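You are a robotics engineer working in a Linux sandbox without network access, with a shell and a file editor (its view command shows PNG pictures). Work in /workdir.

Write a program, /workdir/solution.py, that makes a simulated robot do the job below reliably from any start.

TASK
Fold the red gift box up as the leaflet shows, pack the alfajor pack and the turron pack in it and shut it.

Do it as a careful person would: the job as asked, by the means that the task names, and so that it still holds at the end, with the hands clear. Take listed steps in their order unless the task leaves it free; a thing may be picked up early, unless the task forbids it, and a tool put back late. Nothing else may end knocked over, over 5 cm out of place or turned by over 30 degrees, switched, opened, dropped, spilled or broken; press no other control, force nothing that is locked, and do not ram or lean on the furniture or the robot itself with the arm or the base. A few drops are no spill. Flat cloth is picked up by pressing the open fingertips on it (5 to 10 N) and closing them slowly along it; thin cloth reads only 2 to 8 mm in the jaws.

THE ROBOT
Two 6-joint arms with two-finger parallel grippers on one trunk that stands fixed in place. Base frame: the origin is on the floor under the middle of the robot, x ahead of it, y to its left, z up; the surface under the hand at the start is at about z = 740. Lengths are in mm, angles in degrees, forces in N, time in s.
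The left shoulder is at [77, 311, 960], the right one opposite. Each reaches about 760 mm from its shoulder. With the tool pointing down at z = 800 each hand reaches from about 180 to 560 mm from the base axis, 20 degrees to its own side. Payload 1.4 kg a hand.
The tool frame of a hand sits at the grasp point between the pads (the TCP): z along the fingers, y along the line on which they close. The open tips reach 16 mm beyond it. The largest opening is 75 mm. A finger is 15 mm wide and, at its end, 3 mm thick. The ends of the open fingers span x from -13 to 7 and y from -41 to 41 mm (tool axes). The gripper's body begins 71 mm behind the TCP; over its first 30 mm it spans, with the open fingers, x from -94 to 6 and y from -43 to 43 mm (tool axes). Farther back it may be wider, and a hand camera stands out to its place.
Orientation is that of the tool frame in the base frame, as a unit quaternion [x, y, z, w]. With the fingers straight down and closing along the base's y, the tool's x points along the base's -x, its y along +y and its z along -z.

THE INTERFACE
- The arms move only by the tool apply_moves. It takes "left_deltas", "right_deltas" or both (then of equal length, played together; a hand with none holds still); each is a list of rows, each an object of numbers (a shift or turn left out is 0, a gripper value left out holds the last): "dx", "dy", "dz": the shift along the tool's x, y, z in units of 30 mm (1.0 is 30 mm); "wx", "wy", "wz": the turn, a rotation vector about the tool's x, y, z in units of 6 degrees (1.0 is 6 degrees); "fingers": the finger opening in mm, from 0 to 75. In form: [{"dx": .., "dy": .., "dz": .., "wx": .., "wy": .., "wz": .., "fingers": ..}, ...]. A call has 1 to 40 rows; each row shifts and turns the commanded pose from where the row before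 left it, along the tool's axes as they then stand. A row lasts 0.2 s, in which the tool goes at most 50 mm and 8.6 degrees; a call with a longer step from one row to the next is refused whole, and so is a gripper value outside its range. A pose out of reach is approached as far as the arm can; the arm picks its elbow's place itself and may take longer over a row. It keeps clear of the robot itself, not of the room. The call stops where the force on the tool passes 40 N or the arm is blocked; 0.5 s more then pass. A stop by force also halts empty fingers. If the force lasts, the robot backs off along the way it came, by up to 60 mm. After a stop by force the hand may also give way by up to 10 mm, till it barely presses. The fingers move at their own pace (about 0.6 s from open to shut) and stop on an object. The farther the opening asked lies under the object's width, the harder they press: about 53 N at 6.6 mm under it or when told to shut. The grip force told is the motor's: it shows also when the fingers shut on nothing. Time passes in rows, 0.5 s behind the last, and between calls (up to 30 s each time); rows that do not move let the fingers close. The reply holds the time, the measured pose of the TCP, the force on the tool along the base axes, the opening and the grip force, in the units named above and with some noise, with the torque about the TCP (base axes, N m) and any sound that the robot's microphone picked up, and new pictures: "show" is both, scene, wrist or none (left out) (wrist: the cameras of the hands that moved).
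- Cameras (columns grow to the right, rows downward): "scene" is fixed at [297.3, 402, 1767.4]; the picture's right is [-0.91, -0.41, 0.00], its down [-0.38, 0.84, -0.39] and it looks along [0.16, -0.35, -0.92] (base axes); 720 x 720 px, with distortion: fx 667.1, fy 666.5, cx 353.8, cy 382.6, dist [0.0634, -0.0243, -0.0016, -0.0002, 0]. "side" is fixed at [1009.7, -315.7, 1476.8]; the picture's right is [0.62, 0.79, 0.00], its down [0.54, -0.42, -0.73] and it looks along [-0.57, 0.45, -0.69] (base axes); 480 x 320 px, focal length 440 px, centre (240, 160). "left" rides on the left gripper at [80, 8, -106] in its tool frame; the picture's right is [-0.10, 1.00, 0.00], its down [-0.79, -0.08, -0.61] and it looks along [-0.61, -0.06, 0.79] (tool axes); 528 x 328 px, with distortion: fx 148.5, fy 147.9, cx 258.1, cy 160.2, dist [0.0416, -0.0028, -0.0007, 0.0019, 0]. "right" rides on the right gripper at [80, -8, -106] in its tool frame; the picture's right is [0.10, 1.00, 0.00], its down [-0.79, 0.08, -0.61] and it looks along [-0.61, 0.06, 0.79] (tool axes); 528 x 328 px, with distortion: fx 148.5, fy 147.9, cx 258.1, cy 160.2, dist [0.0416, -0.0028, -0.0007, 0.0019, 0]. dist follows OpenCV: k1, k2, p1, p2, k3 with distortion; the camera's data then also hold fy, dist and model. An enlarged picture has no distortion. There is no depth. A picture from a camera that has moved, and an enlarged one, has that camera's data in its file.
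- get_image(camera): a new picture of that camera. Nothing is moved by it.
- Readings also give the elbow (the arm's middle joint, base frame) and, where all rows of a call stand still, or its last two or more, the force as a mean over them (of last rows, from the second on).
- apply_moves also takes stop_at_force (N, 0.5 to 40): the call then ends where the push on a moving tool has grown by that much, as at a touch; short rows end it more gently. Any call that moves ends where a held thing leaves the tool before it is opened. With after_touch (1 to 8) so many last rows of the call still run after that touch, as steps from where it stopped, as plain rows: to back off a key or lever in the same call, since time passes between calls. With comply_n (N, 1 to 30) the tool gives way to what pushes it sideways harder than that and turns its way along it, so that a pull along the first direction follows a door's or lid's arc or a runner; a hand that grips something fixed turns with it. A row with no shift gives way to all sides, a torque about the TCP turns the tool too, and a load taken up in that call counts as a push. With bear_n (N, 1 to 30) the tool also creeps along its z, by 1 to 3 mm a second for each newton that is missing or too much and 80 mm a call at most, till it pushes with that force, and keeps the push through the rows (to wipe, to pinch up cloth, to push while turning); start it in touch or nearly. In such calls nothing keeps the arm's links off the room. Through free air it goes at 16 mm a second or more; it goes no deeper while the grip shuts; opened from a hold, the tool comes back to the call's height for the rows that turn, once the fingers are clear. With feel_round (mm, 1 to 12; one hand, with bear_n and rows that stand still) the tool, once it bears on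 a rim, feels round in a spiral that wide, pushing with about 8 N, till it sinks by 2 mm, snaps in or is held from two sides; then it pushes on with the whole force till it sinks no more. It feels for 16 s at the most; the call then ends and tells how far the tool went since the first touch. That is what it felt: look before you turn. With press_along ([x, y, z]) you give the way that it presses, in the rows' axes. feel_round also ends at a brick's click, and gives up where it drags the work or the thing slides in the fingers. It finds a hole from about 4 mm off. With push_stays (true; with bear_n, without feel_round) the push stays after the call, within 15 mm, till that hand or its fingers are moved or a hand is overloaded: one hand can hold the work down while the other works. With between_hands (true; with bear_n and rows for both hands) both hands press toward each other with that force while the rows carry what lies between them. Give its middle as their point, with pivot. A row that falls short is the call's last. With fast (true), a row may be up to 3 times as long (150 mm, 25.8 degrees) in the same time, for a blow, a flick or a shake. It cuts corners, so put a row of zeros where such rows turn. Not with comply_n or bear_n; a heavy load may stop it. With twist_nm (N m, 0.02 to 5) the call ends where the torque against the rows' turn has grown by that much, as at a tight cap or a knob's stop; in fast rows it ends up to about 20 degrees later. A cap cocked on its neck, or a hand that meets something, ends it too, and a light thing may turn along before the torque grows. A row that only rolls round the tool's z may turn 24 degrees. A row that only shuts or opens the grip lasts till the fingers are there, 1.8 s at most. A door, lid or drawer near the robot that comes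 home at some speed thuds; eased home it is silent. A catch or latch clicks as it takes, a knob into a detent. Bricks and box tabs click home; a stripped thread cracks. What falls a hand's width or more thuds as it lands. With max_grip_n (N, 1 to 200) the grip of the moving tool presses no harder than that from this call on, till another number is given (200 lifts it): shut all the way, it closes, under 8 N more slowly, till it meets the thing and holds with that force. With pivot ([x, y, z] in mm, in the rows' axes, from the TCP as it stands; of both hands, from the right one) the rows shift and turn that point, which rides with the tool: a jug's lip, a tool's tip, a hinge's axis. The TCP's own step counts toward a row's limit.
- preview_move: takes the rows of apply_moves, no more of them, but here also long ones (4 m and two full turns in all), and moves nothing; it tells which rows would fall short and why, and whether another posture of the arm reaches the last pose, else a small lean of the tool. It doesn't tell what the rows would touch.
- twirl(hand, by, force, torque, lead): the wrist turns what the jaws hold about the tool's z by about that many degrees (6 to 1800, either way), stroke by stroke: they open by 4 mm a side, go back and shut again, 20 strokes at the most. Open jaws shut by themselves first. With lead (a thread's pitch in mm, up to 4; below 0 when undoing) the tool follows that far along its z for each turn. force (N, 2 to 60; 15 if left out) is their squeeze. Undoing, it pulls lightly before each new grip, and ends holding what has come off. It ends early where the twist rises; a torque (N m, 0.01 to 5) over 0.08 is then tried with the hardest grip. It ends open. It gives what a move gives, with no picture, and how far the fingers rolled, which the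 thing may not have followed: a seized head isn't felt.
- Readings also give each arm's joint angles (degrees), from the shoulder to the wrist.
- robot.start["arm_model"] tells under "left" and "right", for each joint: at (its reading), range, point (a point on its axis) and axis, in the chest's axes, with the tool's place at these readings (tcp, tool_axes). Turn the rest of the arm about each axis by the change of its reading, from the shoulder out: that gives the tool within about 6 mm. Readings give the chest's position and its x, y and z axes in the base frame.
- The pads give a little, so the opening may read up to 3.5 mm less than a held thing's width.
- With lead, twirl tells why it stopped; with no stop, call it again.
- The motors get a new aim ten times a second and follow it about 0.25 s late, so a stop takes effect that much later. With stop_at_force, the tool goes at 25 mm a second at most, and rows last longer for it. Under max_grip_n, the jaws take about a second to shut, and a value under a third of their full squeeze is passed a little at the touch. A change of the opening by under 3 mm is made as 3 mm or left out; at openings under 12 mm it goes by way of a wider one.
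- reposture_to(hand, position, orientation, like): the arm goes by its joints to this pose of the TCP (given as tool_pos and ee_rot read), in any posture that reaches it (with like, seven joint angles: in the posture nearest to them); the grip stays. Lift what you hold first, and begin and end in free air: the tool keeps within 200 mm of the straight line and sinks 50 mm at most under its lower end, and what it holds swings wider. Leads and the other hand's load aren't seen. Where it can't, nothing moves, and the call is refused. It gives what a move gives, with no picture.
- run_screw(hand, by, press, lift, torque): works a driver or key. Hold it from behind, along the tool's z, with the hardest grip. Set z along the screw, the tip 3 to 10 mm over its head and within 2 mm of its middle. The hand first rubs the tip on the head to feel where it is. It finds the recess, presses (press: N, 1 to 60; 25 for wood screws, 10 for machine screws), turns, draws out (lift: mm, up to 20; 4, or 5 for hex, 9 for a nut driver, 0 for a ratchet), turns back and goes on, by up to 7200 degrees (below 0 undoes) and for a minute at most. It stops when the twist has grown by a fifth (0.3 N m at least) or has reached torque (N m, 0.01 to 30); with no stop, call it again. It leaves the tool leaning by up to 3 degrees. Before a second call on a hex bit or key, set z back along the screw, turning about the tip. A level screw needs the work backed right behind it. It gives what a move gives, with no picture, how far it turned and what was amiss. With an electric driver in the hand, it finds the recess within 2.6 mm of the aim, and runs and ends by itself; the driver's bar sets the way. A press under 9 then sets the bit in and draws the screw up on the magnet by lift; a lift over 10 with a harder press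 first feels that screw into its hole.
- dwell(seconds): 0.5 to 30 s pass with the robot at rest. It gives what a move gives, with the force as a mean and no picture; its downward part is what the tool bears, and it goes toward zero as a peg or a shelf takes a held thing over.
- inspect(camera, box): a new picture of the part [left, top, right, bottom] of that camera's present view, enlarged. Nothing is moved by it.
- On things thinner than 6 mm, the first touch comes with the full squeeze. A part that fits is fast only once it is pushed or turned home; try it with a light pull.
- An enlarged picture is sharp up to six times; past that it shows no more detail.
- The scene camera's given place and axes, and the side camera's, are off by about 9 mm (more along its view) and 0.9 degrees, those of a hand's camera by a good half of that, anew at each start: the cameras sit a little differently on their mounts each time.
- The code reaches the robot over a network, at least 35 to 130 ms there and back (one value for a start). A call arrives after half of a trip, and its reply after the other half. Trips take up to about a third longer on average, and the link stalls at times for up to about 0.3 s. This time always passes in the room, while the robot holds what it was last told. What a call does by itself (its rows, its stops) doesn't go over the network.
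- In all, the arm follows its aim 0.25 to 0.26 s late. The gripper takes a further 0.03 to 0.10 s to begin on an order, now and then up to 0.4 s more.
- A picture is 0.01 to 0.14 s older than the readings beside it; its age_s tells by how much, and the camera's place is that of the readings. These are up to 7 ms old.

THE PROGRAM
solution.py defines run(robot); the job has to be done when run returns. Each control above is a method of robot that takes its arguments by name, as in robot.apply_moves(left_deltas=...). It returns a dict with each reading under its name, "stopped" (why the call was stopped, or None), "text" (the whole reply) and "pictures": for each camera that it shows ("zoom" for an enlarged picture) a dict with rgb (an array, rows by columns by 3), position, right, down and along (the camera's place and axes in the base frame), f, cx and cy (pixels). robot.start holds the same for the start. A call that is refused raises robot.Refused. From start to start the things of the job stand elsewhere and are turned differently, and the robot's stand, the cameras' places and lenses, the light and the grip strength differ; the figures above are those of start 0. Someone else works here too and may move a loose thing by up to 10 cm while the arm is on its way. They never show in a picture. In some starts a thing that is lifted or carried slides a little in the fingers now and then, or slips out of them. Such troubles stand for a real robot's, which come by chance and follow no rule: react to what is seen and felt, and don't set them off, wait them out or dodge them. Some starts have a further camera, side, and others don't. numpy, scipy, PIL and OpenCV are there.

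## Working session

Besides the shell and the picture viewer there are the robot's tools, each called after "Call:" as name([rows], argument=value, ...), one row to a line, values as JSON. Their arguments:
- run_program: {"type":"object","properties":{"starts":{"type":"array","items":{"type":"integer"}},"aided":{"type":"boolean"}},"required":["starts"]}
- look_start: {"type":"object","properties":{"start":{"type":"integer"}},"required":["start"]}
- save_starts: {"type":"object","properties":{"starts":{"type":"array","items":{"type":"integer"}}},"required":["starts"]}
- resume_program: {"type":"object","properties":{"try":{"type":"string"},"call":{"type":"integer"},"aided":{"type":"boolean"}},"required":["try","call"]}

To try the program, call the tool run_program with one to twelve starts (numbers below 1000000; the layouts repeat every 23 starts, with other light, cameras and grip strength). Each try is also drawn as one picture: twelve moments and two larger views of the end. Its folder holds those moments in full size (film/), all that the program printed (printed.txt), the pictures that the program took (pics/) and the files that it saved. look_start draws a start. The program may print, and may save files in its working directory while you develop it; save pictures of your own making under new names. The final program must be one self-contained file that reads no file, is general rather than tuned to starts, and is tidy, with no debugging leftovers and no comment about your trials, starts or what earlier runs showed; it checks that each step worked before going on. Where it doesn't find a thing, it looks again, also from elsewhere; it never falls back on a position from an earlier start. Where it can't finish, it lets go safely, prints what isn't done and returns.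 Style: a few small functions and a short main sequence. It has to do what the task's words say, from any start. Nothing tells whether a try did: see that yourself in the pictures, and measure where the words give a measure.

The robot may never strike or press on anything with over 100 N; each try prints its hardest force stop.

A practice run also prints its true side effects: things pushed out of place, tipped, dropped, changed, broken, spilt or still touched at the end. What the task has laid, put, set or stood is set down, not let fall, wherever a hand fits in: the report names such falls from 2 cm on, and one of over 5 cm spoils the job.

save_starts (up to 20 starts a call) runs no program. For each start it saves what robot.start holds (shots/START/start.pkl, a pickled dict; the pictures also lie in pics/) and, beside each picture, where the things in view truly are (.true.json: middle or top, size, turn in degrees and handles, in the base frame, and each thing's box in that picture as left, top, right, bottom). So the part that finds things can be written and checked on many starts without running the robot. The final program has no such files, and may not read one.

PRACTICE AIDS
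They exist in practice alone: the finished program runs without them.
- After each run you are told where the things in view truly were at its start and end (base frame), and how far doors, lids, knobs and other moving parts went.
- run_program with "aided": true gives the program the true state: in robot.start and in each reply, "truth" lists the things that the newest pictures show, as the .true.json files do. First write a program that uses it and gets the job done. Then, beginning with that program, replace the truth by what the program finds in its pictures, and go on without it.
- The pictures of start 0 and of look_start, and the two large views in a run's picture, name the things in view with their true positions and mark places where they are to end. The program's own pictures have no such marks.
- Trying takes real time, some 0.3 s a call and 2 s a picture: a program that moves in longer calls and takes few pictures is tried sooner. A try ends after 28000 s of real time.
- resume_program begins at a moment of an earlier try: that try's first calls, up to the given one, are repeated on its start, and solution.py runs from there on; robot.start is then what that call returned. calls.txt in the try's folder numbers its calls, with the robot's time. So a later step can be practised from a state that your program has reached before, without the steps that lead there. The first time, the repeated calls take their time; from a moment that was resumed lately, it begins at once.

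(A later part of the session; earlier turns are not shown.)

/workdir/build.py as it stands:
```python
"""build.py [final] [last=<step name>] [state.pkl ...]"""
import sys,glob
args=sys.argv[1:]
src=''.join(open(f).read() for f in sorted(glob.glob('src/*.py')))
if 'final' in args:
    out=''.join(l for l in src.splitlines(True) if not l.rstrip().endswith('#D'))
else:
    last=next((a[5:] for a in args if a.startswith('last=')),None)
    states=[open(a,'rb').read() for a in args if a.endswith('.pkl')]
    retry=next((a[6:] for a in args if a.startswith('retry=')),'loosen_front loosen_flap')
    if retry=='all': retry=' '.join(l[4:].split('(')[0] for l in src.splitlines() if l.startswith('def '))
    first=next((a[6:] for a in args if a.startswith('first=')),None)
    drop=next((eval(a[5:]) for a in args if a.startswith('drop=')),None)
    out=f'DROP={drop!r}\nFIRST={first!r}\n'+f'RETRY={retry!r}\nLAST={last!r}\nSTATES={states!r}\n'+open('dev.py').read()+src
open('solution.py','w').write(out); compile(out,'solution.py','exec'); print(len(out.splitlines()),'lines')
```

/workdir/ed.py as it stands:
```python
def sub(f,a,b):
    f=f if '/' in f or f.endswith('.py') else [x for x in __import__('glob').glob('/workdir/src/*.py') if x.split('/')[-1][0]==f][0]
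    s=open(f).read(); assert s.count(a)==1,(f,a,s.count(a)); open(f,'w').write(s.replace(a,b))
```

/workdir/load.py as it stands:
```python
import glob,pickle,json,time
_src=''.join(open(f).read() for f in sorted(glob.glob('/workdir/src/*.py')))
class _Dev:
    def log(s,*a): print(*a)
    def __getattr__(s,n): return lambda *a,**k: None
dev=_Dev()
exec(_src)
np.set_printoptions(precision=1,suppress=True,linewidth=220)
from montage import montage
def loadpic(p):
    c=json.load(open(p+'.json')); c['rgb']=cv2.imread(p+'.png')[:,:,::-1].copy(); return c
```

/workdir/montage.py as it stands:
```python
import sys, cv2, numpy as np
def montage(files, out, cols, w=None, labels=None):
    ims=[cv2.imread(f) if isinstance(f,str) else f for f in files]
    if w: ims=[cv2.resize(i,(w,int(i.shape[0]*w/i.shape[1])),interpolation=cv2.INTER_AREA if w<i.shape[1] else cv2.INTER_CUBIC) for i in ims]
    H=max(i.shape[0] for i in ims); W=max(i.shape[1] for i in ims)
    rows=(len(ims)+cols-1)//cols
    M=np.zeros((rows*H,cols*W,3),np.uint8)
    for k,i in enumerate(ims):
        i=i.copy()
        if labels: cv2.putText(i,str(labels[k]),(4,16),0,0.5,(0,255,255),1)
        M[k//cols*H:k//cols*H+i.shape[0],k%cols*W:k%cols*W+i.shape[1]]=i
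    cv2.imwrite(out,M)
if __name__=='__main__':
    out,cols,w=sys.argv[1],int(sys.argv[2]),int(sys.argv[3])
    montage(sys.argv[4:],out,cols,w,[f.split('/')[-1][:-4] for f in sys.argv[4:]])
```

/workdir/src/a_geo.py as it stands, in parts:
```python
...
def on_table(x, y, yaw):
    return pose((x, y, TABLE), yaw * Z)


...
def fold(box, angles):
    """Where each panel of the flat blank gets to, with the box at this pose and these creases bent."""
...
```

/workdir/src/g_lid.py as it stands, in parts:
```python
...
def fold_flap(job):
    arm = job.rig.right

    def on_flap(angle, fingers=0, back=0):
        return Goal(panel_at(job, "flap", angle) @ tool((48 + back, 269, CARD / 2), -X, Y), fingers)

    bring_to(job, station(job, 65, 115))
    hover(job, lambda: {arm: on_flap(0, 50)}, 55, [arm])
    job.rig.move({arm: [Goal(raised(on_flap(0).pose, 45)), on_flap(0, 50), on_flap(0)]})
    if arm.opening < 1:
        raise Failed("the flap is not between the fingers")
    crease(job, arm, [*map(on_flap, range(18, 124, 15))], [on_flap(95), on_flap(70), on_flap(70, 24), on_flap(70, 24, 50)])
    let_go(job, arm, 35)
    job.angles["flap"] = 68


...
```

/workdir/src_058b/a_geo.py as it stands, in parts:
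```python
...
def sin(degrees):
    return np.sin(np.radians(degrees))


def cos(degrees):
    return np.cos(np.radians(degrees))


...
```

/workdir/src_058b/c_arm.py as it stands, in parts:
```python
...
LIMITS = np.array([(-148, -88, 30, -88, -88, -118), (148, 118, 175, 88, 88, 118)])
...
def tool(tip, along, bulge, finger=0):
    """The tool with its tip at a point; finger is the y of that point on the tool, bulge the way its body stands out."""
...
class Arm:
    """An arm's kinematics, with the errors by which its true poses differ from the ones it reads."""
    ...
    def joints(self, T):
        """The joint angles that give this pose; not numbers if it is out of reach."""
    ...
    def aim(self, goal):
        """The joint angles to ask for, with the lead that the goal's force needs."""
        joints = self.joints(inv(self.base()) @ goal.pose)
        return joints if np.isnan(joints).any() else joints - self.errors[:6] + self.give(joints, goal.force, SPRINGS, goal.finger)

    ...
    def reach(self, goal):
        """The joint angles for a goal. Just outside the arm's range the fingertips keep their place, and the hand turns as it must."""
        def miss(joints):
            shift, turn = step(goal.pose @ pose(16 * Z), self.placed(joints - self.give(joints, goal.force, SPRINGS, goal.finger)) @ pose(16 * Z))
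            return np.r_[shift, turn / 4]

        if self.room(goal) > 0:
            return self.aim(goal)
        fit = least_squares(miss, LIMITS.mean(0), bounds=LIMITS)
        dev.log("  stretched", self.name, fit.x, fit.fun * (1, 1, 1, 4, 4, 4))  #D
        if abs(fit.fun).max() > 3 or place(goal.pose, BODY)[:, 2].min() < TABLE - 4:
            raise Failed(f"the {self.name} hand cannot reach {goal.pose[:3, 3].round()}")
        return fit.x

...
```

```bash
cd /workdir; cat > t64.py <<'E'
exec(open('load.py').read())
arm=Arm('right',-1)
for box in (on_table(435,65,-85),on_table(435,145,-79),on_table(405,65,-85),on_table(455,160,-74),on_table(420,45,-90)):
  print(box[:2,3])
  for s in (-30,-15,0,15,30):
    out=[]
    for a in (0,60,105,123):
        T=fold(box,dict(back=89,flap=a))['flap']@tool((48,269,1.5),(-cos(s),-sin(s),0),Y)
        out.append(str(arm.joints(T)[2:].round().astype(int)))
    print('  ',s,*out)
E
python3 t64.py
```

```text
[435.  65.]
   -30 [  72 -129  -58   66] [-9223372036854775808 -9223372036854775808                  -69                   72] [-9223372036854775808 -9223372036854775808                  -71                   99] [-9223372036854775808 -9223372036854775808                  -69                  108]
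   -15 [  85 -113  -71   52] [  71 -152  -82   37] [ 61  88 -86 132] [ 76  53 -82 144]
   0 [ 97 -51 -78   1] [117 -67 -76 -59] [ 118  -78  -76 -104] [ 114  -79  -76 -122]
   15 [ 78  20 -70 -45] [124 -48 -58 -72] [126 -94 -57 -98] [ 118 -105  -58 -108]
   30 [ 58  50 -56 -58] [128 -40 -38 -75] [ 132 -103  -35  -97] [ 120 -117  -38 -106]
[435. 145.]
   -30 [  44 -109  -57   62] [-9223372036854775808 -9223372036854775808                  -71                   67] [-9223372036854775808 -9223372036854775808                  -74                  102] [-9223372036854775808 -9223372036854775808                  -71                  114]
   -15 [ 65 -95 -69  46] [  55 -124  -82   17] [ 56  54 -86 170] [ 61  41 -82 163]
   0 [ 76 -41 -75   1] [100 -58 -73 -59] [ 101  -68  -73 -104] [  97  -68  -73 -122]
   15 [ 54  25 -68 -41] [108 -42 -56 -71] [111 -83 -54 -99] [ 103  -93  -56 -109]
   30 [-9223372036854775808 -9223372036854775808                  -55                  -55] [113 -34 -36 -74] [117 -91 -34 -98] [ 105 -104  -37 -107]
[405.  65.]
   -30 [  84 -135  -57   64] [ 34 193 -70  70] [-9223372036854775808 -9223372036854775808                  -72                  100] [ 46 103 -70 110]
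   -15 [  96 -117  -70   50] [  87 -153  -82   28] [ 82  64 -86 148] [ 91  36 -82 152]
   0 [106 -55 -77   1] [125 -71 -75 -59] [ 125  -83  -74 -104] [ 122  -84  -75 -122]
   15 [ 90  12 -69 -43] [132 -52 -56 -72] [133 -99 -55 -98] [ 125 -110  -57 -109]
   30 [ 72  42 -55 -55] [135 -43 -36 -74] [ 138 -108  -32  -98] [ 126 -122  -36 -107]
[455. 160.]
   -30 [-9223372036854775808 -9223372036854775808                  -58                   70] [-9223372036854775808 -9223372036854775808                  -68                   76] [-9223372036854775808 -9223372036854775808                  -70                   97] [-9223372036854775808 -9223372036854775808                  -68                  104]
   -15 [-9223372036854775808 -9223372036854775808                  -72                   57] [-9223372036854775808 -9223372036854775808                  -82                   50] [-9223372036854775808 -9223372036854775808                  -84                  116] [-9223372036854775808 -9223372036854775808                  -82                  130]
   0 [ 53 -29 -80   1] [ 85 -50 -78 -59] [  86  -59  -78 -104] [  82  -59  -78 -122]
   15 [-9223372036854775808 -9223372036854775808                  -71                  -50] [ 95 -33 -62 -74] [ 98 -76 -60 -97] [  89  -87  -62 -106]
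   30 [-9223372036854775808 -9223372036854775808                  -57                  -62] [101 -27 -43 -77] [106 -85 -40 -96] [  93  -98  -43 -104]
[420.  45.]
   -30 [  90 -136  -56   61] [ 48 189 -71  66] [ 37 128 -74 103] [ 57  94 -71 115]
   -15 [ 102 -116  -69   46] [  97 -144  -82   13] [100  23 -86 179] [101  17 -82 166]
   0 [109 -57 -75   1] [128 -73 -72 -59] [ 128  -85  -72 -104] [ 125  -87  -72 -122]
   15 [ 95   7 -67 -39] [134 -54 -54 -70] [ 136 -100  -52  -99] [ 128 -111  -54 -110]
   30 [ 78  37 -54 -52] [137 -44 -33 -72] [ 140 -109  -29  -98] [ 128 -123  -33 -108]/workdir/t64.py:9: RuntimeWarning: invalid value encountered in cast
  out.append(str(arm.joints(T)[2:].round().astype(int)))
```

```bash
cd /workdir; python3 - <<'E'
exec(open('/workdir/ed.py').read())
sub('g','''[*map(on_flap, range(18, 124, 15))], [on_flap(95), on_flap(70), on_flap(70, 24), on_flap(70, 24, 50)])''','''[*map(on_flap, range(13, 119, 15))], [on_flap(95), on_flap(68), on_flap(68, 24), on_flap(68, 24, 50)], 7)''')
sub('g','job.angles["flap"] = 68','job.angles["flap"] = 65')
sub('c','''        fit = least_squares(miss, LIMITS.mean(0), bounds=LIMITS)''','''        fit = least_squares(miss, np.nan_to_num(self.aim(goal), nan=45).clip(*LIMITS), bounds=LIMITS)''')
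E
export OMP_NUM_THREADS=1; python3 t28.py "[0,4,15,22]"; python3 build.py retry=all "drop=(0,42)"; cp -r src src_059
```

```text
0 t=394 raise_front_wall [  6 246 228 174  11  30]; fold_left_ears [  6 168 221 350  99  27]; fold_flap [  1 261 300 721  99  82]
4 t=398 raise_front_wall [  6 246 238 174  11  30]; fold_left_ears [  5 168 166 374  99  27]; fold_flap [  1 261 300 667  99  82]; fold_wings [  0 261 278 150  58  71]
15 t=410 raise_front_wall [  6 246 229 174  11  30]; fold_left_ears [  5 168 166 374  99  27]; fold_flap [  1 261 300 650  99  82]; fold_wings [  0 261 275 150  58  71]
22 t=401 raise_front_wall [  6 246 204 174  11  30]; fold_left_ears [  6 168 184 345  99  27]; close_right_side [  8 168 200 251  39  20]; fold_flap [  1 261 300 713  99  82]
1689 lines
```

Call:
run_program(starts=[111,112,113,114,115,116,117,118,119,120], aided=true)

```text
start 111: the program ran to its end; ended at 558 s after 335 calls; force stops 0; side effects: none; picture: runs/059_start111/film.png
truly, at the start (base frame, mm): red gift box middle [421.0, 186.0, 741.0], turned -58.0 degrees; alfajor pack middle [445.0, -225.0, 758.0], turned 129.0 degrees; red gift box inside top [425.0, 188.0, 743.0], turned -58.0 degrees; turron pack middle [375.0, -282.0, 758.0], turned 129.0 degrees; red gift box front wall middle [344.0, 137.0, 741.0], turned to 0.0 degrees (shut 90.0, open 0.0); red gift box right front ear middle [407.0, 39.0, 741.0], turned to -0.0 degrees (shut 90.0, open 0.0); red gift box left front ear middle [283.0, 237.0, 741.0], turned to -0.0 degrees (shut 90.0, open 0.0); red gift box right outer wall middle [488.0, 79.0, 741.0], turned to -0.0 degrees (shut 90.0, open 0.0); red gift box left outer wall middle [355.0, 293.0, 741.0], turned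 to -0.0 degrees (shut 90.0, open 0.0); red gift box right wall top middle [507.0, 49.0, 741.0], turned to 0.0 degrees (shut 90.0, open 0.0); red gift box left wall top middle [336.0, 323.0, 741.0], turned to 0.0 degrees (shut 90.0, open 0.0); red gift box back wall middle [499.0, 234.0, 741.0], turned to -0.0 degrees (shut 90.0, open 0.0); red gift box right inner wall middle [526.0, 19.0, 741.0], turned to 0.0 degrees (shut 90.0, open 0.0); red gift box left inner wall middle [317.0, 353.0, 741.0], turned to 0.0 degrees (shut 90.0, open 0.0); red gift box right back ear middle [560.0, 135.0, 741.0], turned to 0.0 degrees (shut 90.0, open 0.0); red gift box left back ear middle [436.0, 332.0, 741.0], turned to 0.0 degrees (shut 90.0, open 0.0)
truly, at the end (base frame, mm): red gift box middle [441.0, 71.0, 741.0], turned -83.0 degrees; alfajor pack middle [445.0, -225.0, 758.0], turned 129.0 degrees; red gift box inside top [445.0, 72.0, 743.0], turned -83.0 degrees; turron pack middle [375.0, -282.0, 758.0], turned 129.0 degrees; red gift box left inner wall middle [417.0, 266.0, 755.0], turned to 0.9 degrees (shut 90.0, open 0.0); sweets board middle [410.0, -254.0, 744.0], turned 129.0 degrees; red gift box left wall top middle [421.0, 231.0, 750.0], turned to 0.7 degrees (shut 90.0, open 0.0); red gift box left lid wing middle [481.0, 180.0, 865.0], turned to 27.5 degrees (shut 90.0, open 0.0); red gift box left front ear middle [396.0, 162.0, 773.0], turned to 77.8 degrees (shut 90.0, open 0.0); red gift box left outer wall middle [426.0, 196.0, 745.0], turned to 6.8 degrees (shut 90.0, open 0.0); red gift box left back ear middle [466.0, 178.0, 774.0], turned to 59.5 degrees (shut 90.0, open 0.0)
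truly, parts that move: red gift box front wall turns from 90 (shut) to 0 (open) degrees: 0 at the start, 0 to 134.6 on the way, 89.4 at the end; red gift box right front ear turns from 90 (shut) to 0 (open) degrees: -0 at the start, -0.8 to 130.2 on the way, 89.5 at the end; red gift box left front ear turns from 90 (shut) to 0 (open) degrees: -0 at the start, -0.8 to 135.7 on the way, 77.8 at the end; red gift box right outer wall turns from 90 (shut) to 0 (open) degrees: -0 at the start, -0.2 to 95.2 on the way, 89.7 at the end; red gift box left outer wall turns from 90 (shut) to 0 (open) degrees: -0 at the start, -0.5 to 22.2 on the way, 6.8 at the end; red gift box right wall top turns from 90 (shut) to 0 (open) degrees: 0 at the start, -0.8 to 80.3 on the way, 78.5 at the end; red gift box left wall top turns from 90 (shut) to 0 (open) degrees: 0 at the start, -0.3 to 11.9 on the way, 0.7 at the end; red gift box back wall turns from 90 (shut) to 0 (open) degrees: -0 at the start, -0.1 to 140 on the way, 87.6 at the end
Stopped while close_left_side: the left side wall does not stand off the table. Not done: close_left_side, pack_alfajor, pack_turron, fold_flap, fold_wings, lead_wings_in, shut_lid.

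start 112: the program ran to its end; ended at 480 s after 300 calls; force stops 1, the hardest at 40 N; side effects: none; picture: runs/059_start112/film.png
truly, at the start (base frame, mm): red gift box middle [448.0, 135.0, 741.0], turned -121.0 degrees; alfajor pack middle [521.0, -333.0, 758.0], turned -19.0 degrees; red gift box inside top [451.0, 133.0, 743.0], turned -121.0 degrees; turron pack middle [550.0, -247.0, 758.0], turned -19.0 degrees; red gift box left front ear middle [429.0, 281.0, 741.0], turned to -0.0 degrees (shut 90.0, open 0.0); red gift box front wall middle [369.0, 181.0, 741.0], turned to 0.0 degrees (shut 90.0, open 0.0); sweets board middle [535.0, -290.0, 744.0], turned -19.0 degrees; red gift box left wall top middle [530.0, 274.0, 741.0], turned to 0.0 degrees (shut 90.0, open 0.0); red gift box left inner wall middle [548.0, 304.0, 741.0], turned to 0.0 degrees (shut 90.0, open 0.0); red gift box left outer wall middle [512.0, 243.0, 741.0], turned to -0.0 degrees (shut 90.0, open 0.0); red gift box right front ear middle [311.0, 80.0, 741.0], turned to -0.0 degrees (shut 90.0, open 0.0)
truly, at the end (base frame, mm): red gift box middle [212.0, -387.0, 798.0], turned -115.0 degrees; alfajor pack middle [521.0, -333.0, 758.0], turned -19.0 degrees; red gift box inside top [214.0, -388.0, 795.0], turned -115.0 degrees; turron pack middle [550.0, -247.0, 758.0], turned -19.0 degrees; red gift box right front ear middle [195.0, -484.0, 845.0], turned to 79.0 degrees (shut 90.0, open 0.0); red gift box front wall middle [225.0, -393.0, 869.0], turned to 78.6 degrees (shut 90.0, open 0.0); red gift box right inner wall middle [232.0, -507.0, 815.0], turned to 64.9 degrees (shut 90.0, open 0.0); red gift box right wall top middle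 [207.0, -529.0, 811.0], turned to 40.6 degrees (shut 90.0, open 0.0); red gift box right outer wall middle [189.0, -500.0, 804.0], turned to 54.0 degrees (shut 90.0, open 0.0); red gift box right back ear middle [214.0, -492.0, 767.0], turned to 77.7 degrees (shut 90.0, open 0.0); red gift box left front ear middle [274.0, -310.0, 846.0], turned to 77.5 degrees (shut 90.0, open 0.0); red gift box back wall middle [255.0, -406.0, 742.0], turned to 76.7 degrees (shut 90.0, open 0.0); red gift box right lid wing middle [293.0, -540.0, 742.0], turned to 0.7 degrees (shut 90.0, open 0.0); red gift box lid middle [337.0, -443.0, 742.0], turned to -0.9 degrees (shut 90.0, open 0.0); red gift box left back ear middle [293.0, -317.0, 768.0], turned to 75.0 degrees (shut 90.0, open 0.0); red gift box left outer wall middle [265.0, -272.0, 799.0], turned to 1.2 degrees (shut 90.0, open 0.0)
truly, parts that move: red gift box left front ear turns from 90 (shut) to 0 (open) degrees: -0 at the start, -0 to 135.9 on the way, 77.5 at the end; red gift box front wall turns from 90 (shut) to 0 (open) degrees: 0 at the start, 0 to 133.1 on the way, 78.6 at the end; red gift box left wall top turns from 90 (shut) to 0 (open) degrees: 0 at the start, -0.2 to 0 on the way, -0.1 at the end; red gift box left inner wall turns from 90 (shut) to 0 (open) degrees: 0 at the start, -0.1 to 0.2 on the way, 0.1 at the end; red gift box left outer wall turns from 90 (shut) to 0 (open) degrees: -0 at the start, -0.1 to 1.6 on the way, 1.2 at the end; red gift box right front ear turns from 90 (shut) to 0 (open) degrees: -0 at the start, -0 to 130.1 on the way, 79 at the end; red gift box back wall turns from 90 (shut) to 0 (open) degrees: -0 at the start, -0.1 to 136.1 on the way, 76.7 at the end; red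 gift box right outer wall turns from 90 (shut) to 0 (open) degrees: -0 at the start, -0 to 96 on the way, 54 at the end
Stopped while close_right_side: the left hand cannot reach [ 282. -562.  842.]. Not done: close_right_side, close_left_side, pack_alfajor, pack_turron, fold_flap, fold_wings, lead_wings_in, shut_lid.

start 113: the program ran to its end; ended at 614 s after 378 calls; force stops 0; side effects: alfajor pack was let fall 3 cm into its place; picture: runs/059_start113/film.png
truly, at the start (base frame, mm): red gift box middle [571.0, 226.0, 741.0], turned 65.0 degrees; alfajor pack middle [553.0, -145.0, 758.0], turned 85.0 degrees; red gift box inside top [568.0, 228.0, 743.0], turned 65.0 degrees; turron pack middle [464.0, -137.0, 758.0], turned 85.0 degrees; red gift box left lid wing middle [362.0, 206.0, 741.0], turned to 0.0 degrees (shut 90.0, open 0.0); red gift box lid middle [407.0, 302.0, 741.0], turned to -0.0 degrees (shut 90.0, open 0.0); red gift box tuck flap middle [328.0, 338.0, 741.0], turned to -0.0 degrees (shut 90.0, open 0.0); red gift box left back ear middle [441.0, 158.0, 741.0], turned to 0.0 degrees (shut 90.0, open 0.0); red gift box back wall middle [488.0, 264.0, 741.0], turned to -0.0 degrees (shut 90.0, open 0.0); red gift box right lid wing middle [451.0, 399.0, 741.0], turned to 0.0 degrees (shut 90.0, open 0.0); red gift box right back ear middle [538.0, 369.0, 741.0], turned to 0.0 degrees (shut 90.0, open 0.0); red gift box left outer wall middle [519.0, 111.0, 741.0], turned to -0.0 degrees (shut 90.0, open 0.0); red gift box left wall top middle [504.0, 79.0, 741.0], turned to 0.0 degrees (shut 90.0, open 0.0); red gift box left inner wall middle [489.0, 47.0, 741.0], turned to 0.0 degrees (shut 90.0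, open 0.0); red gift box right outer wall middle [624.0, 340.0, 741.0], turned to -0.0 degrees (shut 90.0, open 0.0); red gift box left front ear middle [605.0, 82.0, 741.0], turned to -0.0 degrees (shut 90.0, open 0.0)
truly, at the end (base frame, mm): red gift box middle [437.0, 62.0, 741.0], turned -85.0 degrees; alfajor pack middle [471.0, -125.0, 778.0], turned 48.0 degrees; red gift box inside top [441.0, 62.0, 743.0], turned -85.0 degrees; turron pack middle [458.0, -131.0, 758.0], turned 85.0 degrees; red gift box left lid wing middle [487.0, 173.0, 865.0], turned to 0.2 degrees (shut 90.0, open 0.0); red gift box left wall top middle [428.0, 152.0, 807.0], turned to 82.1 degrees (shut 90.0, open 0.0); red gift box left front ear middle [395.0, 148.0, 773.0], turned to 89.5 degrees (shut 90.0, open 0.0); red gift box left outer wall middle [428.0, 155.0, 774.0], turned to 89.6 degrees (shut 90.0, open 0.0); red gift box left inner wall middle [429.0, 148.0, 775.0], turned to 97.2 degrees (shut 90.0, open 0.0); red gift box left back ear middle [461.0, 155.0, 773.0], turned to 89.5 degrees (shut 90.0, open 0.0)
truly, parts that move: red gift box left lid wing turns from 90 (shut) to 0 (open) degrees: 0 at the start, 0 to 0.7 on the way, 0.2 at the end; red gift box lid turns from 90 (shut) to 0 (open) degrees: -0 at the start, -4.6 to 6.4 on the way, 0.4 at the end; red gift box tuck flap turns from 90 (shut) to 0 (open) degrees: -0 at the start, -11.9 to 54.7 on the way, -1.8 at the end; red gift box left back ear turns from 90 (shut) to 0 (open) degrees: 0 at the start, -5.4 to 132.5 on the way, 89.5 at the end; red gift box back wall turns from 90 (shut) to 0 (open) degrees: -0 at the start, -0.1 to 137.5 on the way, 89 at the end; red gift box right lid wing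 turns from 90 (shut) to 0 (open) degrees: 0 at the start, -1.1 to 1.3 on the way, -1 at the end; red gift box right back ear turns from 90 (shut) to 0 (open) degrees: 0 at the start, -5.4 to 134.3 on the way, 89.5 at the end; red gift box left outer wall turns from 90 (shut) to 0 (open) degrees: -0 at the start, -0.3 to 90.3 on the way, 89.6 at the end
Stopped while pack_alfajor: the alfajor cannot be gripped. Not done: pack_alfajor, pack_turron, fold_flap, fold_wings, lead_wings_in, shut_lid.

start 114: the program ran to its end; ended at 614 s after 360 calls; force stops 0; side effects: none; picture: runs/059_start114/film.png
truly, at the start (base frame, mm): red gift box middle [393.0, 79.0, 741.0], turned -51.0 degrees; alfajor pack middle [373.0, -326.0, 758.0], turned -20.0 degrees; red gift box inside top [396.0, 82.0, 743.0], turned -51.0 degrees; turron pack middle [403.0, -242.0, 758.0], turned -20.0 degrees; sweets board middle [388.0, -284.0, 744.0], turned -20.0 degrees; red gift box front wall middle [323.0, 21.0, 741.0], turned to 0.0 degrees (shut 90.0, open 0.0); red gift box left front ear middle [250.0, 112.0, 741.0], turned to -0.0 degrees (shut 90.0, open 0.0); red gift box left outer wall middle [314.0, 177.0, 741.0], turned to -0.0 degrees (shut 90.0, open 0.0); red gift box left wall top middle [291.0, 204.0, 741.0], turned to 0.0 degrees (shut 90.0, open 0.0); red gift box right front ear middle [397.0, -68.0, 741.0], turned to -0.0 degrees (shut 90.0, open 0.0); red gift box left inner wall middle [269.0, 232.0, 741.0], turned to 0.0 degrees (shut 90.0, open 0.0); red gift box left back ear middle [390.0, 226.0, 741.0], turned to 0.0 degrees (shut 90.0, open 0.0); red gift box back wall middle [464.0, 137.0, 741.0], turned to -0.0 degrees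 (shut 90.0, open 0.0); red gift box right outer wall middle [473.0, -18.0, 741.0], turned to -0.0 degrees (shut 90.0, open 0.0); red gift box right inner wall middle [518.0, -73.0, 741.0], turned to 0.0 degrees (shut 90.0, open 0.0); red gift box right wall top middle [496.0, -46.0, 741.0], turned to 0.0 degrees (shut 90.0, open 0.0)
truly, at the end (base frame, mm): red gift box middle [427.0, 54.0, 741.0], turned -85.0 degrees; alfajor pack middle [428.0, 87.0, 753.0], turned 5.0 degrees; red gift box inside top [431.0, 54.0, 743.0], turned -85.0 degrees; turron pack middle [435.0, 22.0, 753.0], turned 5.0 degrees; sweets board middle [390.0, -284.0, 744.0], turned -19.0 degrees; red gift box left wall top middle [419.0, 144.0, 807.0], turned to 81.4 degrees (shut 90.0, open 0.0); red gift box left front ear middle [386.0, 140.0, 773.0], turned to 89.5 degrees (shut 90.0, open 0.0); red gift box left outer wall middle [418.0, 147.0, 774.0], turned to 89.6 degrees (shut 90.0, open 0.0); red gift box left inner wall middle [419.0, 140.0, 776.0], turned to 97.9 degrees (shut 90.0, open 0.0); red gift box left lid wing middle [420.0, 136.0, 780.0], turned to 89.1 degrees (shut 90.0, open 0.0); red gift box left back ear middle [451.0, 147.0, 772.0], turned to 89.5 degrees (shut 90.0, open 0.0)
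truly, parts that move: red gift box front wall turns from 90 (shut) to 0 (open) degrees: 0 at the start, 0 to 136 on the way, 89.2 at the end; red gift box left front ear turns from 90 (shut) to 0 (open) degrees: -0 at the start, -3 to 137 on the way, 89.5 at the end; red gift box left outer wall turns from 90 (shut) to 0 (open) degrees: -0 at the start, -0 to 90.3 on the way, 89.6 at the end; red gift box left wall top turns from 90 (shut) to 0 (open) degrees: 0 at the start, -0.1 to 98.2 on the way, 81.4 at the end; red gift box right front ear turns from 90 (shut) to 0 (open) degrees: -0 at the start, -3 to 131.1 on the way, 89.5 at the end; red gift box left inner wall turns from 90 (shut) to 0 (open) degrees: 0 at the start, 0 to 110.4 on the way, 97.9 at the end; red gift box left back ear turns from 90 (shut) to 0 (open) degrees: 0 at the start, -7.4 to 134.3 on the way, 89.5 at the end; red gift box back wall turns from 90 (shut) to 0 (open) degrees: -0 at the start, -0.2 to 138.5 on the way, 91.1 at the end

start 115: the program ran to its end; ended at 748 s after 447 calls; force stops 0; side effects: none; picture: runs/059_start115/film.png
truly, at the start (base frame, mm): red gift box middle [480.0, 84.0, 741.0], turned 8.0 degrees; alfajor pack middle [490.0, -194.0, 758.0], turned 90.0 degrees; red gift box inside top [479.0, 88.0, 743.0], turned 8.0 degrees; turron pack middle [400.0, -194.0, 758.0], turned 90.0 degrees; red gift box tuck flap middle [443.0, 349.0, 741.0], turned to -0.0 degrees (shut 90.0, open 0.0); red gift box left lid wing middle [350.0, 250.0, 741.0], turned to 0.0 degrees (shut 90.0, open 0.0); red gift box lid middle [455.0, 264.0, 741.0], turned to -0.0 degrees (shut 90.0, open 0.0); red gift box right lid wing middle [560.0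, 279.0, 741.0], turned to 0.0 degrees (shut 90.0, open 0.0); red gift box left back ear middle [353.0, 158.0, 741.0], turned to 0.0 degrees (shut 90.0, open 0.0); red gift box back wall middle [467.0, 175.0, 741.0], turned to -0.0 degrees (shut 90.0, open 0.0); sweets board middle [445.0, -194.0, 744.0], turned 90.0 degrees
truly, at the end (base frame, mm): red gift box middle [443.0, 75.0, 741.0], turned -88.0 degrees; alfajor pack middle [446.0, 106.0, 753.0], turned 2.0 degrees; red gift box inside top [447.0, 75.0, 743.0], turned -88.0 degrees; turron pack middle [446.0, 44.0, 753.0], turned 3.0 degrees; red gift box left wall top middle [439.0, 165.0, 807.0], turned to 81.1 degrees (shut 90.0, open 0.0); red gift box left front ear middle [406.0, 164.0, 773.0], turned to 89.5 degrees (shut 90.0, open 0.0); sweets board middle [454.0, -196.0, 744.0], turned 89.0 degrees; red gift box left outer wall middle [439.0, 169.0, 774.0], turned to 89.6 degrees (shut 90.0, open 0.0); red gift box left inner wall middle [439.0, 162.0, 776.0], turned to 98.2 degrees (shut 90.0, open 0.0); red gift box left lid wing middle [440.0, 158.0, 780.0], turned to 89.1 degrees (shut 90.0, open 0.0)
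truly, parts that move: red gift box tuck flap turns from 90 (shut) to 0 (open) degrees: -0 at the start, -12.6 to 124.3 on the way, 88.5 at the end; red gift box left lid wing turns from 90 (shut) to 0 (open) degrees: 0 at the start, -0.1 to 119.1 on the way, 89.1 at the end; red gift box lid turns from 90 (shut) to 0 (open) degrees: -0 at the start, -2.9 to 91.1 on the way, 91.1 at the end; red gift box right lid wing turns from 90 (shut) to 0 (open) degrees: 0 at the start, -1.4 to 118.9 on the way, 89.1 at the end; red gift box left back ear turns from 90 (shut) to 0 (open) degrees: 0 at the start, -8.2 to 135.2 on the way, 89.5 at the end; red gift box back wall turns from 90 (shut) to 0 (open) degrees: -0 at the start, -0.2 to 138.9 on the way, 91.2 at the end; red gift box left outer wall turns from 90 (shut) to 0 (open) degrees: -0 at the start, -0.4 to 90.3 on the way, 89.6 at the end; red gift box left wall top turns from 90 (shut) to 0 (open) degrees: 0 at the start, -0.3 to 98.3 on the way, 81.1 at the end

start 116: the program ran to its end; ended at 704 s after 433 calls; force stops 0; side effects: none; picture: runs/059_start116/film.png
truly, at the start (base frame, mm): red gift box middle [376.0, 114.0, 741.0], turned 145.0 degrees; alfajor pack middle [403.0, -330.0, 758.0], turned 36.0 degrees; red gift box inside top [374.0, 110.0, 743.0], turned 145.0 degrees; turron pack middle [351.0, -257.0, 758.0], turned 36.0 degrees; red gift box back wall middle [324.0, 38.0, 741.0], turned to -0.0 degrees (shut 90.0, open 0.0); red gift box right back ear middle [229.0, 106.0, 741.0], turned to 0.0 degrees (shut 90.0, open 0.0); red gift box right outer wall middle [273.0, 186.0, 741.0], turned to -0.0 degrees (shut 90.0, open 0.0); red gift box front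 wall middle [428.0, 188.0, 741.0], turned to 0.0 degrees (shut 90.0, open 0.0); red gift box right wall top middle [243.0, 206.0, 741.0], turned to 0.0 degrees (shut 90.0, open 0.0); red gift box lid middle [272.0, -35.0, 741.0], turned to -0.0 degrees (shut 90.0, open 0.0); red gift box left back ear middle [420.0, -27.0, 741.0], turned to 0.0 degrees (shut 90.0, open 0.0); red gift box right lid wing middle [185.0, 25.0, 741.0], turned to 0.0 degrees (shut 90.0, open 0.0); red gift box right front ear middle [333.0, 254.0, 741.0], turned to -0.0 degrees (shut 90.0, open 0.0); red gift box left outer wall middle [479.0, 41.0, 741.0], turned to -0.0 degrees (shut 90.0, open 0.0); red gift box right inner wall middle [215.0, 227.0, 741.0], turned to 0.0 degrees (shut 90.0, open 0.0); red gift box left lid wing middle [359.0, -96.0, 741.0], turned to 0.0 degrees (shut 90.0, open 0.0)
truly, at the end (base frame, mm): red gift box middle [415.0, 66.0, 741.0], turned -89.0 degrees; alfajor pack middle [418.0, 99.0, 753.0], turned 1.0 degrees; red gift box inside top [419.0, 66.0, 743.0], turned -89.0 degrees; turron pack middle [419.0, 34.0, 753.0], turned 1.0 degrees; sweets board middle [377.0, -294.0, 744.0], turned 36.0 degrees; red gift box left wall top middle [413.0, 156.0, 807.0], turned to 84.0 degrees (shut 90.0, open 0.0); red gift box left front ear middle [380.0, 155.0, 773.0], turned to 89.5 degrees (shut 90.0, open 0.0); red gift box left outer wall middle [413.0, 159.0, 774.0], turned to 89.6 degrees (shut 90.0, open 0.0); red gift box left inner wall middle [413.0, 152.0, 775.0], turned to 95.4 degrees (shut 90.0, open 0.0); red gift box left lid wing middle [414.0, 148.0, 780.0], turned to 89.1 degrees (shut 90.0, open 0.0); red gift box left back ear middle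 [445.0, 157.0, 772.0], turned to 89.5 degrees (shut 90.0, open 0.0)
truly, parts that move: red gift box back wall turns from 90 (shut) to 0 (open) degrees: -0 at the start, -0.1 to 136.8 on the way, 91.2 at the end; red gift box right back ear turns from 90 (shut) to 0 (open) degrees: 0 at the start, -4.3 to 128.1 on the way, 89.5 at the end; red gift box right outer wall turns from 90 (shut) to 0 (open) degrees: -0 at the start, -0 to 95.1 on the way, 89.6 at the end; red gift box front wall turns from 90 (shut) to 0 (open) degrees: 0 at the start, 0 to 135.2 on the way, 89.2 at the end; red gift box right wall top turns from 90 (shut) to 0 (open) degrees: 0 at the start, -0.3 to 91.2 on the way, 81 at the end; red gift box lid turns from 90 (shut) to 0 (open) degrees: -0 at the start, -3 to 91.1 on the way, 91.1 at the end; red gift box left back ear turns from 90 (shut) to 0 (open) degrees: 0 at the start, -4.3 to 131.3 on the way, 89.5 at the end; red gift box right lid wing turns from 90 (shut) to 0 (open) degrees: 0 at the start, -1.5 to 108.5 on the way, 89.1 at the end

start 117: the program ran to its end; ended at 673 s after 401 calls; force stops 0; side effects: none; picture: runs/059_start117/film.png
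truly, at the start (base frame, mm): red gift box middle [469.0, 257.0, 741.0], turned -114.0 degrees; alfajor pack middle [450.0, -123.0, 758.0], turned 161.0 degrees; red gift box inside top [473.0, 255.0, 743.0], turned -114.0 degrees; turron pack middle [420.0, -208.0, 758.0], turned 161.0 degrees; red gift box right front ear middle [340.0, 188.0, 741.0], turned to -0.0 degrees (shut 90.0, open 0.0); red gift box front wall middle [386.0, 294.0, 741.0], turned to 0.0 degrees (shut 90.0, open 0.0); red gift box right outer wall middle [418.0, 142.0, 741.0], turned to -0.0 degrees (shut 90.0, open 0.0); red gift box right wall top middle [403.0, 109.0, 741.0], turned to 0.0 degrees (shut 90.0, open 0.0); red gift box right inner wall middle [389.0, 77.0, 741.0], turned to 0.0 degrees (shut 90.0, open 0.0); red gift box left front ear middle [435.0, 400.0, 741.0], turned to -0.0 degrees (shut 90.0, open 0.0); red gift box right back ear middle [504.0, 114.0, 741.0], turned to 0.0 degrees (shut 90.0, open 0.0); red gift box back wall middle [553.0, 220.0, 741.0], turned to -0.0 degrees (shut 90.0, open 0.0); red gift box left outer wall middle [521.0, 372.0, 741.0], turned to -0.0 degrees (shut 90.0, open 0.0); red gift box left wall top middle [535.0, 405.0, 741.0], turned to 0.0 degrees (shut 90.0, open 0.0); sweets board middle [435.0, -165.0, 744.0], turned 161.0 degrees; red gift box left back ear middle [599.0, 326.0, 741.0], turned to 0.0 degrees (shut 90.0, open 0.0)
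truly, at the end (base frame, mm): red gift box middle [443.0, 65.0, 741.0], turned -86.0 degrees; alfajor pack middle [445.0, 97.0, 753.0], turned -176.0 degrees; red gift box inside top [447.0, 65.0, 743.0], turned -86.0 degrees; turron pack middle [449.0, 33.0, 753.0], turned -177.0 degrees; red gift box left wall top middle [437.0, 155.0, 807.0], turned to 80.6 degrees (shut 90.0, open 0.0); red gift box left front ear middle [404.0, 153.0, 773.0], turned to 89.5 degrees (shut 90.0, open 0.0); red gift box left outer wall middle [437.0, 158.0, 774.0], turned to 89.6 degrees (shut 90.0, open 0.0); red gift box left inner wall middle [438.0, 151.0, 776.0], turned to 98.6 degrees (shut 90.0, open 0.0); red gift box left lid wing middle [439.0, 147.0, 780.0], turned to 89.1 degrees (shut 90.0, open 0.0); sweets board middle [436.0, -165.0, 744.0], turned 161.0 degrees; red gift box left back ear middle [469.0, 157.0, 772.0], turned to 89.5 degrees (shut 90.0, open 0.0)
truly, parts that move: red gift box right front ear turns from 90 (shut) to 0 (open) degrees: -0 at the start, -0 to 130.9 on the way, 89.5 at the end; red gift box front wall turns from 90 (shut) to 0 (open) degrees: 0 at the start, 0 to 132.4 on the way, 89.3 at the end; red gift box right outer wall turns from 90 (shut) to 0 (open) degrees: -0 at the start, -0 to 95.3 on the way, 89.7 at the end; red gift box right wall top turns from 90 (shut) to 0 (open) degrees: 0 at the start, -0.3 to 80.6 on the way, 79 at the end; red gift box right inner wall turns from 90 (shut) to 0 (open) degrees: 0 at the start, -0.1 to 111.5 on the way, 100.2 at the end; red gift box left front ear turns from 90 (shut) to 0 (open) degrees: -0 at the start, -0 to 137.8 on the way, 89.5 at the end; red gift box right back ear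 turns from 90 (shut) to 0 (open) degrees: 0 at the start, -5.9 to 128.7 on the way, 89.5 at the end; red gift box back wall turns from 90 (shut) to 0 (open) degrees: -0 at the start, -0.2 to 137.7 on the way, 91 at the end

start 118: the program ran to its end; ended at 684 s after 405 calls; force stops 0; side effects: none; picture: runs/059_start118/film.png
truly, at the start (base frame, mm): red gift box middle [480.0, 199.0, 741.0], turned -34.0 degrees; alfajor pack middle [366.0, -137.0, 758.0], turned -51.0 degrees; red gift box inside top [482.0, 202.0, 743.0], turned -34.0 degrees; turron pack middle [436.0, -80.0, 758.0], turned -51.0 degrees; red gift box left wall top middle [345.0, 288.0, 741.0], turned to 0.0 degrees (shut 90.0, open 0.0); red gift box left outer wall middle [375.0, 268.0, 741.0], turned to -0.0 degrees (shut 90.0, open 0.0); red gift box left inner wall middle [316.0, 308.0, 741.0], turned to 0.0 degrees (shut 90.0, open 0.0); red gift box left front ear middle [333.0, 188.0, 741.0], turned to -0.0 degrees (shut 90.0, open 0.0); red gift box left back ear middle [433.0, 338.0, 741.0], turned to 0.0 degrees (shut 90.0, open 0.0); red gift box front wall middle [429.0, 123.0, 741.0], turned to 0.0 degrees (shut 90.0, open 0.0); red gift box back wall middle [531.0, 275.0, 741.0], turned to -0.0 degrees (shut 90.0, open 0.0); red gift box left lid wing middle [493.0, 409.0, 741.0], turned to 0.0 degrees (shut 90.0, open 0.0); red gift box lid middle [581.0, 350.0, 741.0], turned to -0.0 degrees (shut 90.0, open 0.0); red gift box right front ear middle [527.0, 59.0, 741.0], turned to -0.0 degrees (shut 90.0, open 0.0); red gift box right outer wall middle [585.0, 129.0, 741.0], turned to -0.0 degrees (shut 90.0, open 0.0); red gift box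 right back ear middle [627.0, 209.0, 741.0], turned to 0.0 degrees (shut 90.0, open 0.0)
truly, at the end (base frame, mm): red gift box middle [430.0, 127.0, 741.0], turned -83.0 degrees; alfajor pack middle [431.0, 158.0, 753.0], turned 7.0 degrees; red gift box inside top [434.0, 128.0, 743.0], turned -83.0 degrees; turron pack middle [437.0, 96.0, 753.0], turned -172.0 degrees; red gift box left wall top middle [420.0, 217.0, 807.0], turned to 81.2 degrees (shut 90.0, open 0.0); red gift box left front ear middle [387.0, 213.0, 773.0], turned to 89.5 degrees (shut 90.0, open 0.0); red gift box left outer wall middle [420.0, 220.0, 774.0], turned to 89.6 degrees (shut 90.0, open 0.0); red gift box left inner wall middle [420.0, 213.0, 776.0], turned to 98.1 degrees (shut 90.0, open 0.0); red gift box left lid wing middle [421.0, 209.0, 780.0], turned to 89.1 degrees (shut 90.0, open 0.0); red gift box left back ear middle [452.0, 221.0, 772.0], turned to 89.5 degrees (shut 90.0, open 0.0); red gift box front wall middle [371.0, 121.0, 774.0], turned to 89.2 degrees (shut 90.0, open 0.0); red gift box tuck flap middle [374.0, 121.0, 773.0], turned to 88.5 degrees (shut 90.0, open 0.0); red gift box lid middle [431.0, 128.0, 804.0], turned to 91.1 degrees (shut 90.0, open 0.0)
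truly, parts that move: red gift box left wall top turns from 90 (shut) to 0 (open) degrees: 0 at the start, -0.3 to 98.2 on the way, 81.2 at the end; red gift box left outer wall turns from 90 (shut) to 0 (open) degrees: -0 at the start, -0 to 90.4 on the way, 89.6 at the end; red gift box left inner wall turns from 90 (shut) to 0 (open) degrees: 0 at the start, -0.1 to 109.2 on the way, 98.1 at the end; red gift box left front ear turns from 90 (shut) to 0 (open) degrees: -0 at the start, -0 to 135.6 on the way, 89.5 at the end; red gift box left back ear turns from 90 (shut) to 0 (open) degrees: 0 at the start, -2.2 to 133.1 on the way, 89.5 at the end; red gift box front wall turns from 90 (shut) to 0 (open) degrees: 0 at the start, 0 to 133.1 on the way, 89.2 at the end; red gift box back wall turns from 90 (shut) to 0 (open) degrees: -0 at the start, -0.2 to 135.5 on the way, 91.2 at the end; red gift box left lid wing turns from 90 (shut) to 0 (open) degrees: 0 at the start, -0.1 to 110.4 on the way, 89.1 at the end

start 119: the program ran to its end; ended at 223 s after 139 calls; force stops 0; side effects: none; picture: runs/059_start119/film.png
truly, at the start (base frame, mm): red gift box middle [465.0, 211.0, 741.0], turned -8.0 degrees; alfajor pack middle [456.0, -183.0, 758.0], turned 44.0 degrees; red gift box inside top [465.0, 215.0, 743.0], turned -8.0 degrees; turron pack middle [394.0, -118.0, 758.0], turned 44.0 degrees; red gift box left outer wall middle [340.0, 229.0, 741.0], turned to -0.0 degrees (shut 90.0, open 0.0); red gift box left wall top middle [304.0, 235.0, 741.0], turned to -0.0 degrees (shut 90.0, open 0.0); red gift box left front ear middle [336.0, 139.0, 741.0], turned to -0.0 degrees (shut 90.0, open 0.0); red gift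 box left inner wall middle [270.0, 240.0, 741.0], turned to -0.0 degrees (shut 90.0, open 0.0); red gift box left back ear middle [363.0, 317.0, 741.0], turned to 0.0 degrees (shut 90.0, open 0.0); red gift box front wall middle [451.0, 121.0, 741.0], turned to 0.0 degrees (shut 90.0, open 0.0); red gift box back wall middle [478.0, 302.0, 741.0], turned to -0.0 degrees (shut 90.0, open 0.0); red gift box left lid wing middle [386.0, 407.0, 741.0], turned to 0.0 degrees (shut 90.0, open 0.0); red gift box lid middle [491.0, 391.0, 741.0], turned to -0.0 degrees (shut 90.0, open 0.0); red gift box right front ear middle [566.0, 105.0, 741.0], turned to -0.0 degrees (shut 90.0, open 0.0); red gift box right outer wall middle [589.0, 193.0, 741.0], turned to -0.0 degrees (shut 90.0, open 0.0); red gift box right back ear middle [593.0, 283.0, 741.0], turned to 0.0 degrees (shut 90.0, open 0.0)
truly, at the end (base frame, mm): red gift box middle [401.0, 134.0, 742.0], turned 4.0 degrees; alfajor pack middle [456.0, -183.0, 758.0], turned 44.0 degrees; red gift box inside top [400.0, 138.0, 743.0], turned 4.0 degrees; turron pack middle [394.0, -118.0, 758.0], turned 44.0 degrees; sweets board middle [425.0, -151.0, 744.0], turned 44.0 degrees
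truly, parts that move: red gift box left outer wall turns from 90 (shut) to 0 (open) degrees: -0 at the start, -0 to 0.8 on the way, -0 at the end; red gift box left wall top turns from 90 (shut) to 0 (open) degrees: -0 at the start, -0.1 to -0 on the way, -0.1 at the end; red gift box left front ear turns from 90 (shut) to 0 (open) degrees: -0 at the start, -0 to 0.3 on the way, 0.3 at the end; red gift box left inner wall turns from 90 (shut) to 0 (open) degrees: -0 at the start, -0 to -0 on the way, -0 at the end; red gift box left back ear turns from 90 (shut) to 0 (open) degrees: 0 at the start, -10.6 to 0.2 on the way, -0.7 at the end; red gift box front wall turns from 90 (shut) to 0 (open) degrees: 0 at the start, 0 to 55.2 on the way, 23.2 at the end; red gift box back wall turns from 90 (shut) to 0 (open) degrees: -0 at the start, -0.1 to 140 on the way, 78.3 at the end; red gift box left lid wing turns from 90 (shut) to 0 (open) degrees: 0 at the start, 0 to 0.2 on the way, 0.2 at the end
Stopped while raise_back_wall: the flap is not between the fingers. Not done: raise_back_wall, raise_front_wall, fold_left_ears, fold_right_ears, close_right_side, close_left_side, pack_alfajor, pack_turron, fold_flap, fold_wings, lead_wings_in, shut_lid.

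start 120: the program ran to its end; ended at 618 s after 400 calls; force stops 1, the hardest at 42 N; side effects: none; picture: runs/059_start120/film.png
truly, at the start (base frame, mm): red gift box middle [436.0, 165.0, 741.0], turned -73.0 degrees; alfajor pack middle [378.0, -213.0, 758.0], turned -73.0 degrees; red gift box inside top [439.0, 166.0, 743.0], turned -73.0 degrees; turron pack middle [464.0, -186.0, 758.0], turned -73.0 degrees; red gift box front wall middle [348.0, 139.0, 741.0], turned to 0.0 degrees (shut 90.0, open 0.0); red gift box left front ear middle [316.0, 251.0, 741.0], turned to -0.0 degrees (shut 90.0, open 0.0); red gift box right front ear middle [382.0, 28.0, 741.0], turned to -0.0 degrees (shut 90.0, open 0.0); red gift box left outer wall middle [400.0, 286.0, 741.0], turned to -0.0 degrees (shut 90.0, open 0.0); red gift box right outer wall middle [471.0, 44.0, 741.0], turned to -0.0 degrees (shut 90.0, open 0.0); red gift box left wall top middle [390.0, 320.0, 741.0], turned to 0.0 degrees (shut 90.0, open 0.0); red gift box right wall top middle [482.0, 10.0, 741.0], turned to 0.0 degrees (shut 90.0, open 0.0); red gift box back wall middle [523.0, 191.0, 741.0], turned to -0.0 degrees (shut 90.0, open 0.0); red gift box left inner wall middle [380.0, 354.0, 741.0], turned to 0.0 degrees (shut 90.0, open 0.0); red gift box right inner wall middle [492.0, -24.0, 741.0], turned to 0.0 degrees (shut 90.0, open 0.0); red gift box left back ear middle [489.0, 302.0, 741.0], turned to 0.0 degrees (shut 90.0, open 0.0); red gift box right back ear middle [555.0, 79.0, 741.0], turned to 0.0 degrees (shut 90.0, open 0.0)
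truly, at the end (base frame, mm): red gift box middle [432.0, 79.0, 741.0], turned -89.0 degrees; alfajor pack middle [378.0, -213.0, 758.0], turned -73.0 degrees; red gift box inside top [436.0, 79.0, 743.0], turned -89.0 degrees; turron pack middle [464.0, -186.0, 758.0], turned -73.0 degrees; sweets board middle [421.0, -199.0, 744.0], turned -73.0 degrees; red gift box left wall top middle [431.0, 169.0, 807.0], turned to 89.8 degrees (shut 90.0, open 0.0); red gift box left front ear middle [398.0, 169.0, 773.0], turned to 89.5 degrees (shut 90.0, open 0.0); red gift box left lid wing middle [490.0, 186.0, 865.0], turned to 0.2 degrees (shut 90.0, open 0.0); red gift box left outer wall middle [431.0, 173.0, 774.0], turned to 89.6 degrees (shut 90.0, open 0.0); red gift box left inner wall middle [431.0, 165.0, 775.0], turned to 89.6 degrees (shut 90.0, open 0.0)
truly, parts that move: red gift box front wall turns from 90 (shut) to 0 (open) degrees: 0 at the start, 0 to 135.2 on the way, 89.9 at the end; red gift box left front ear turns from 90 (shut) to 0 (open) degrees: -0 at the start, -1.7 to 136.7 on the way, 89.5 at the end; red gift box right front ear turns from 90 (shut) to 0 (open) degrees: -0 at the start, -1.7 to 133.1 on the way, 89.5 at the end; red gift box left outer wall turns from 90 (shut) to 0 (open) degrees: -0 at the start, -0 to 90.4 on the way, 89.6 at the end; red gift box right outer wall turns from 90 (shut) to 0 (open) degrees: -0 at the start, -0 to 94.7 on the way, 89.7 at the end; red gift box left wall top turns from 90 (shut) to 0 (open) degrees: 0 at the start, -0.2 to 98.5 on the way, 89.8 at the end; red gift box right wall top turns from 90 (shut) to 0 (open) degrees: 0 at the start, -0.3 to 88.4 on the way, 77 at the end; red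 gift box back wall turns from 90 (shut) to 0 (open) degrees: -0 at the start, -0.1 to 138.6 on the way, 89.7 at the end
Stopped while close_left_side: the tabs did not click home. Not done: close_left_side, pack_alfajor, pack_turron, fold_flap, fold_wings, lead_wings_in, shut_lid.
```

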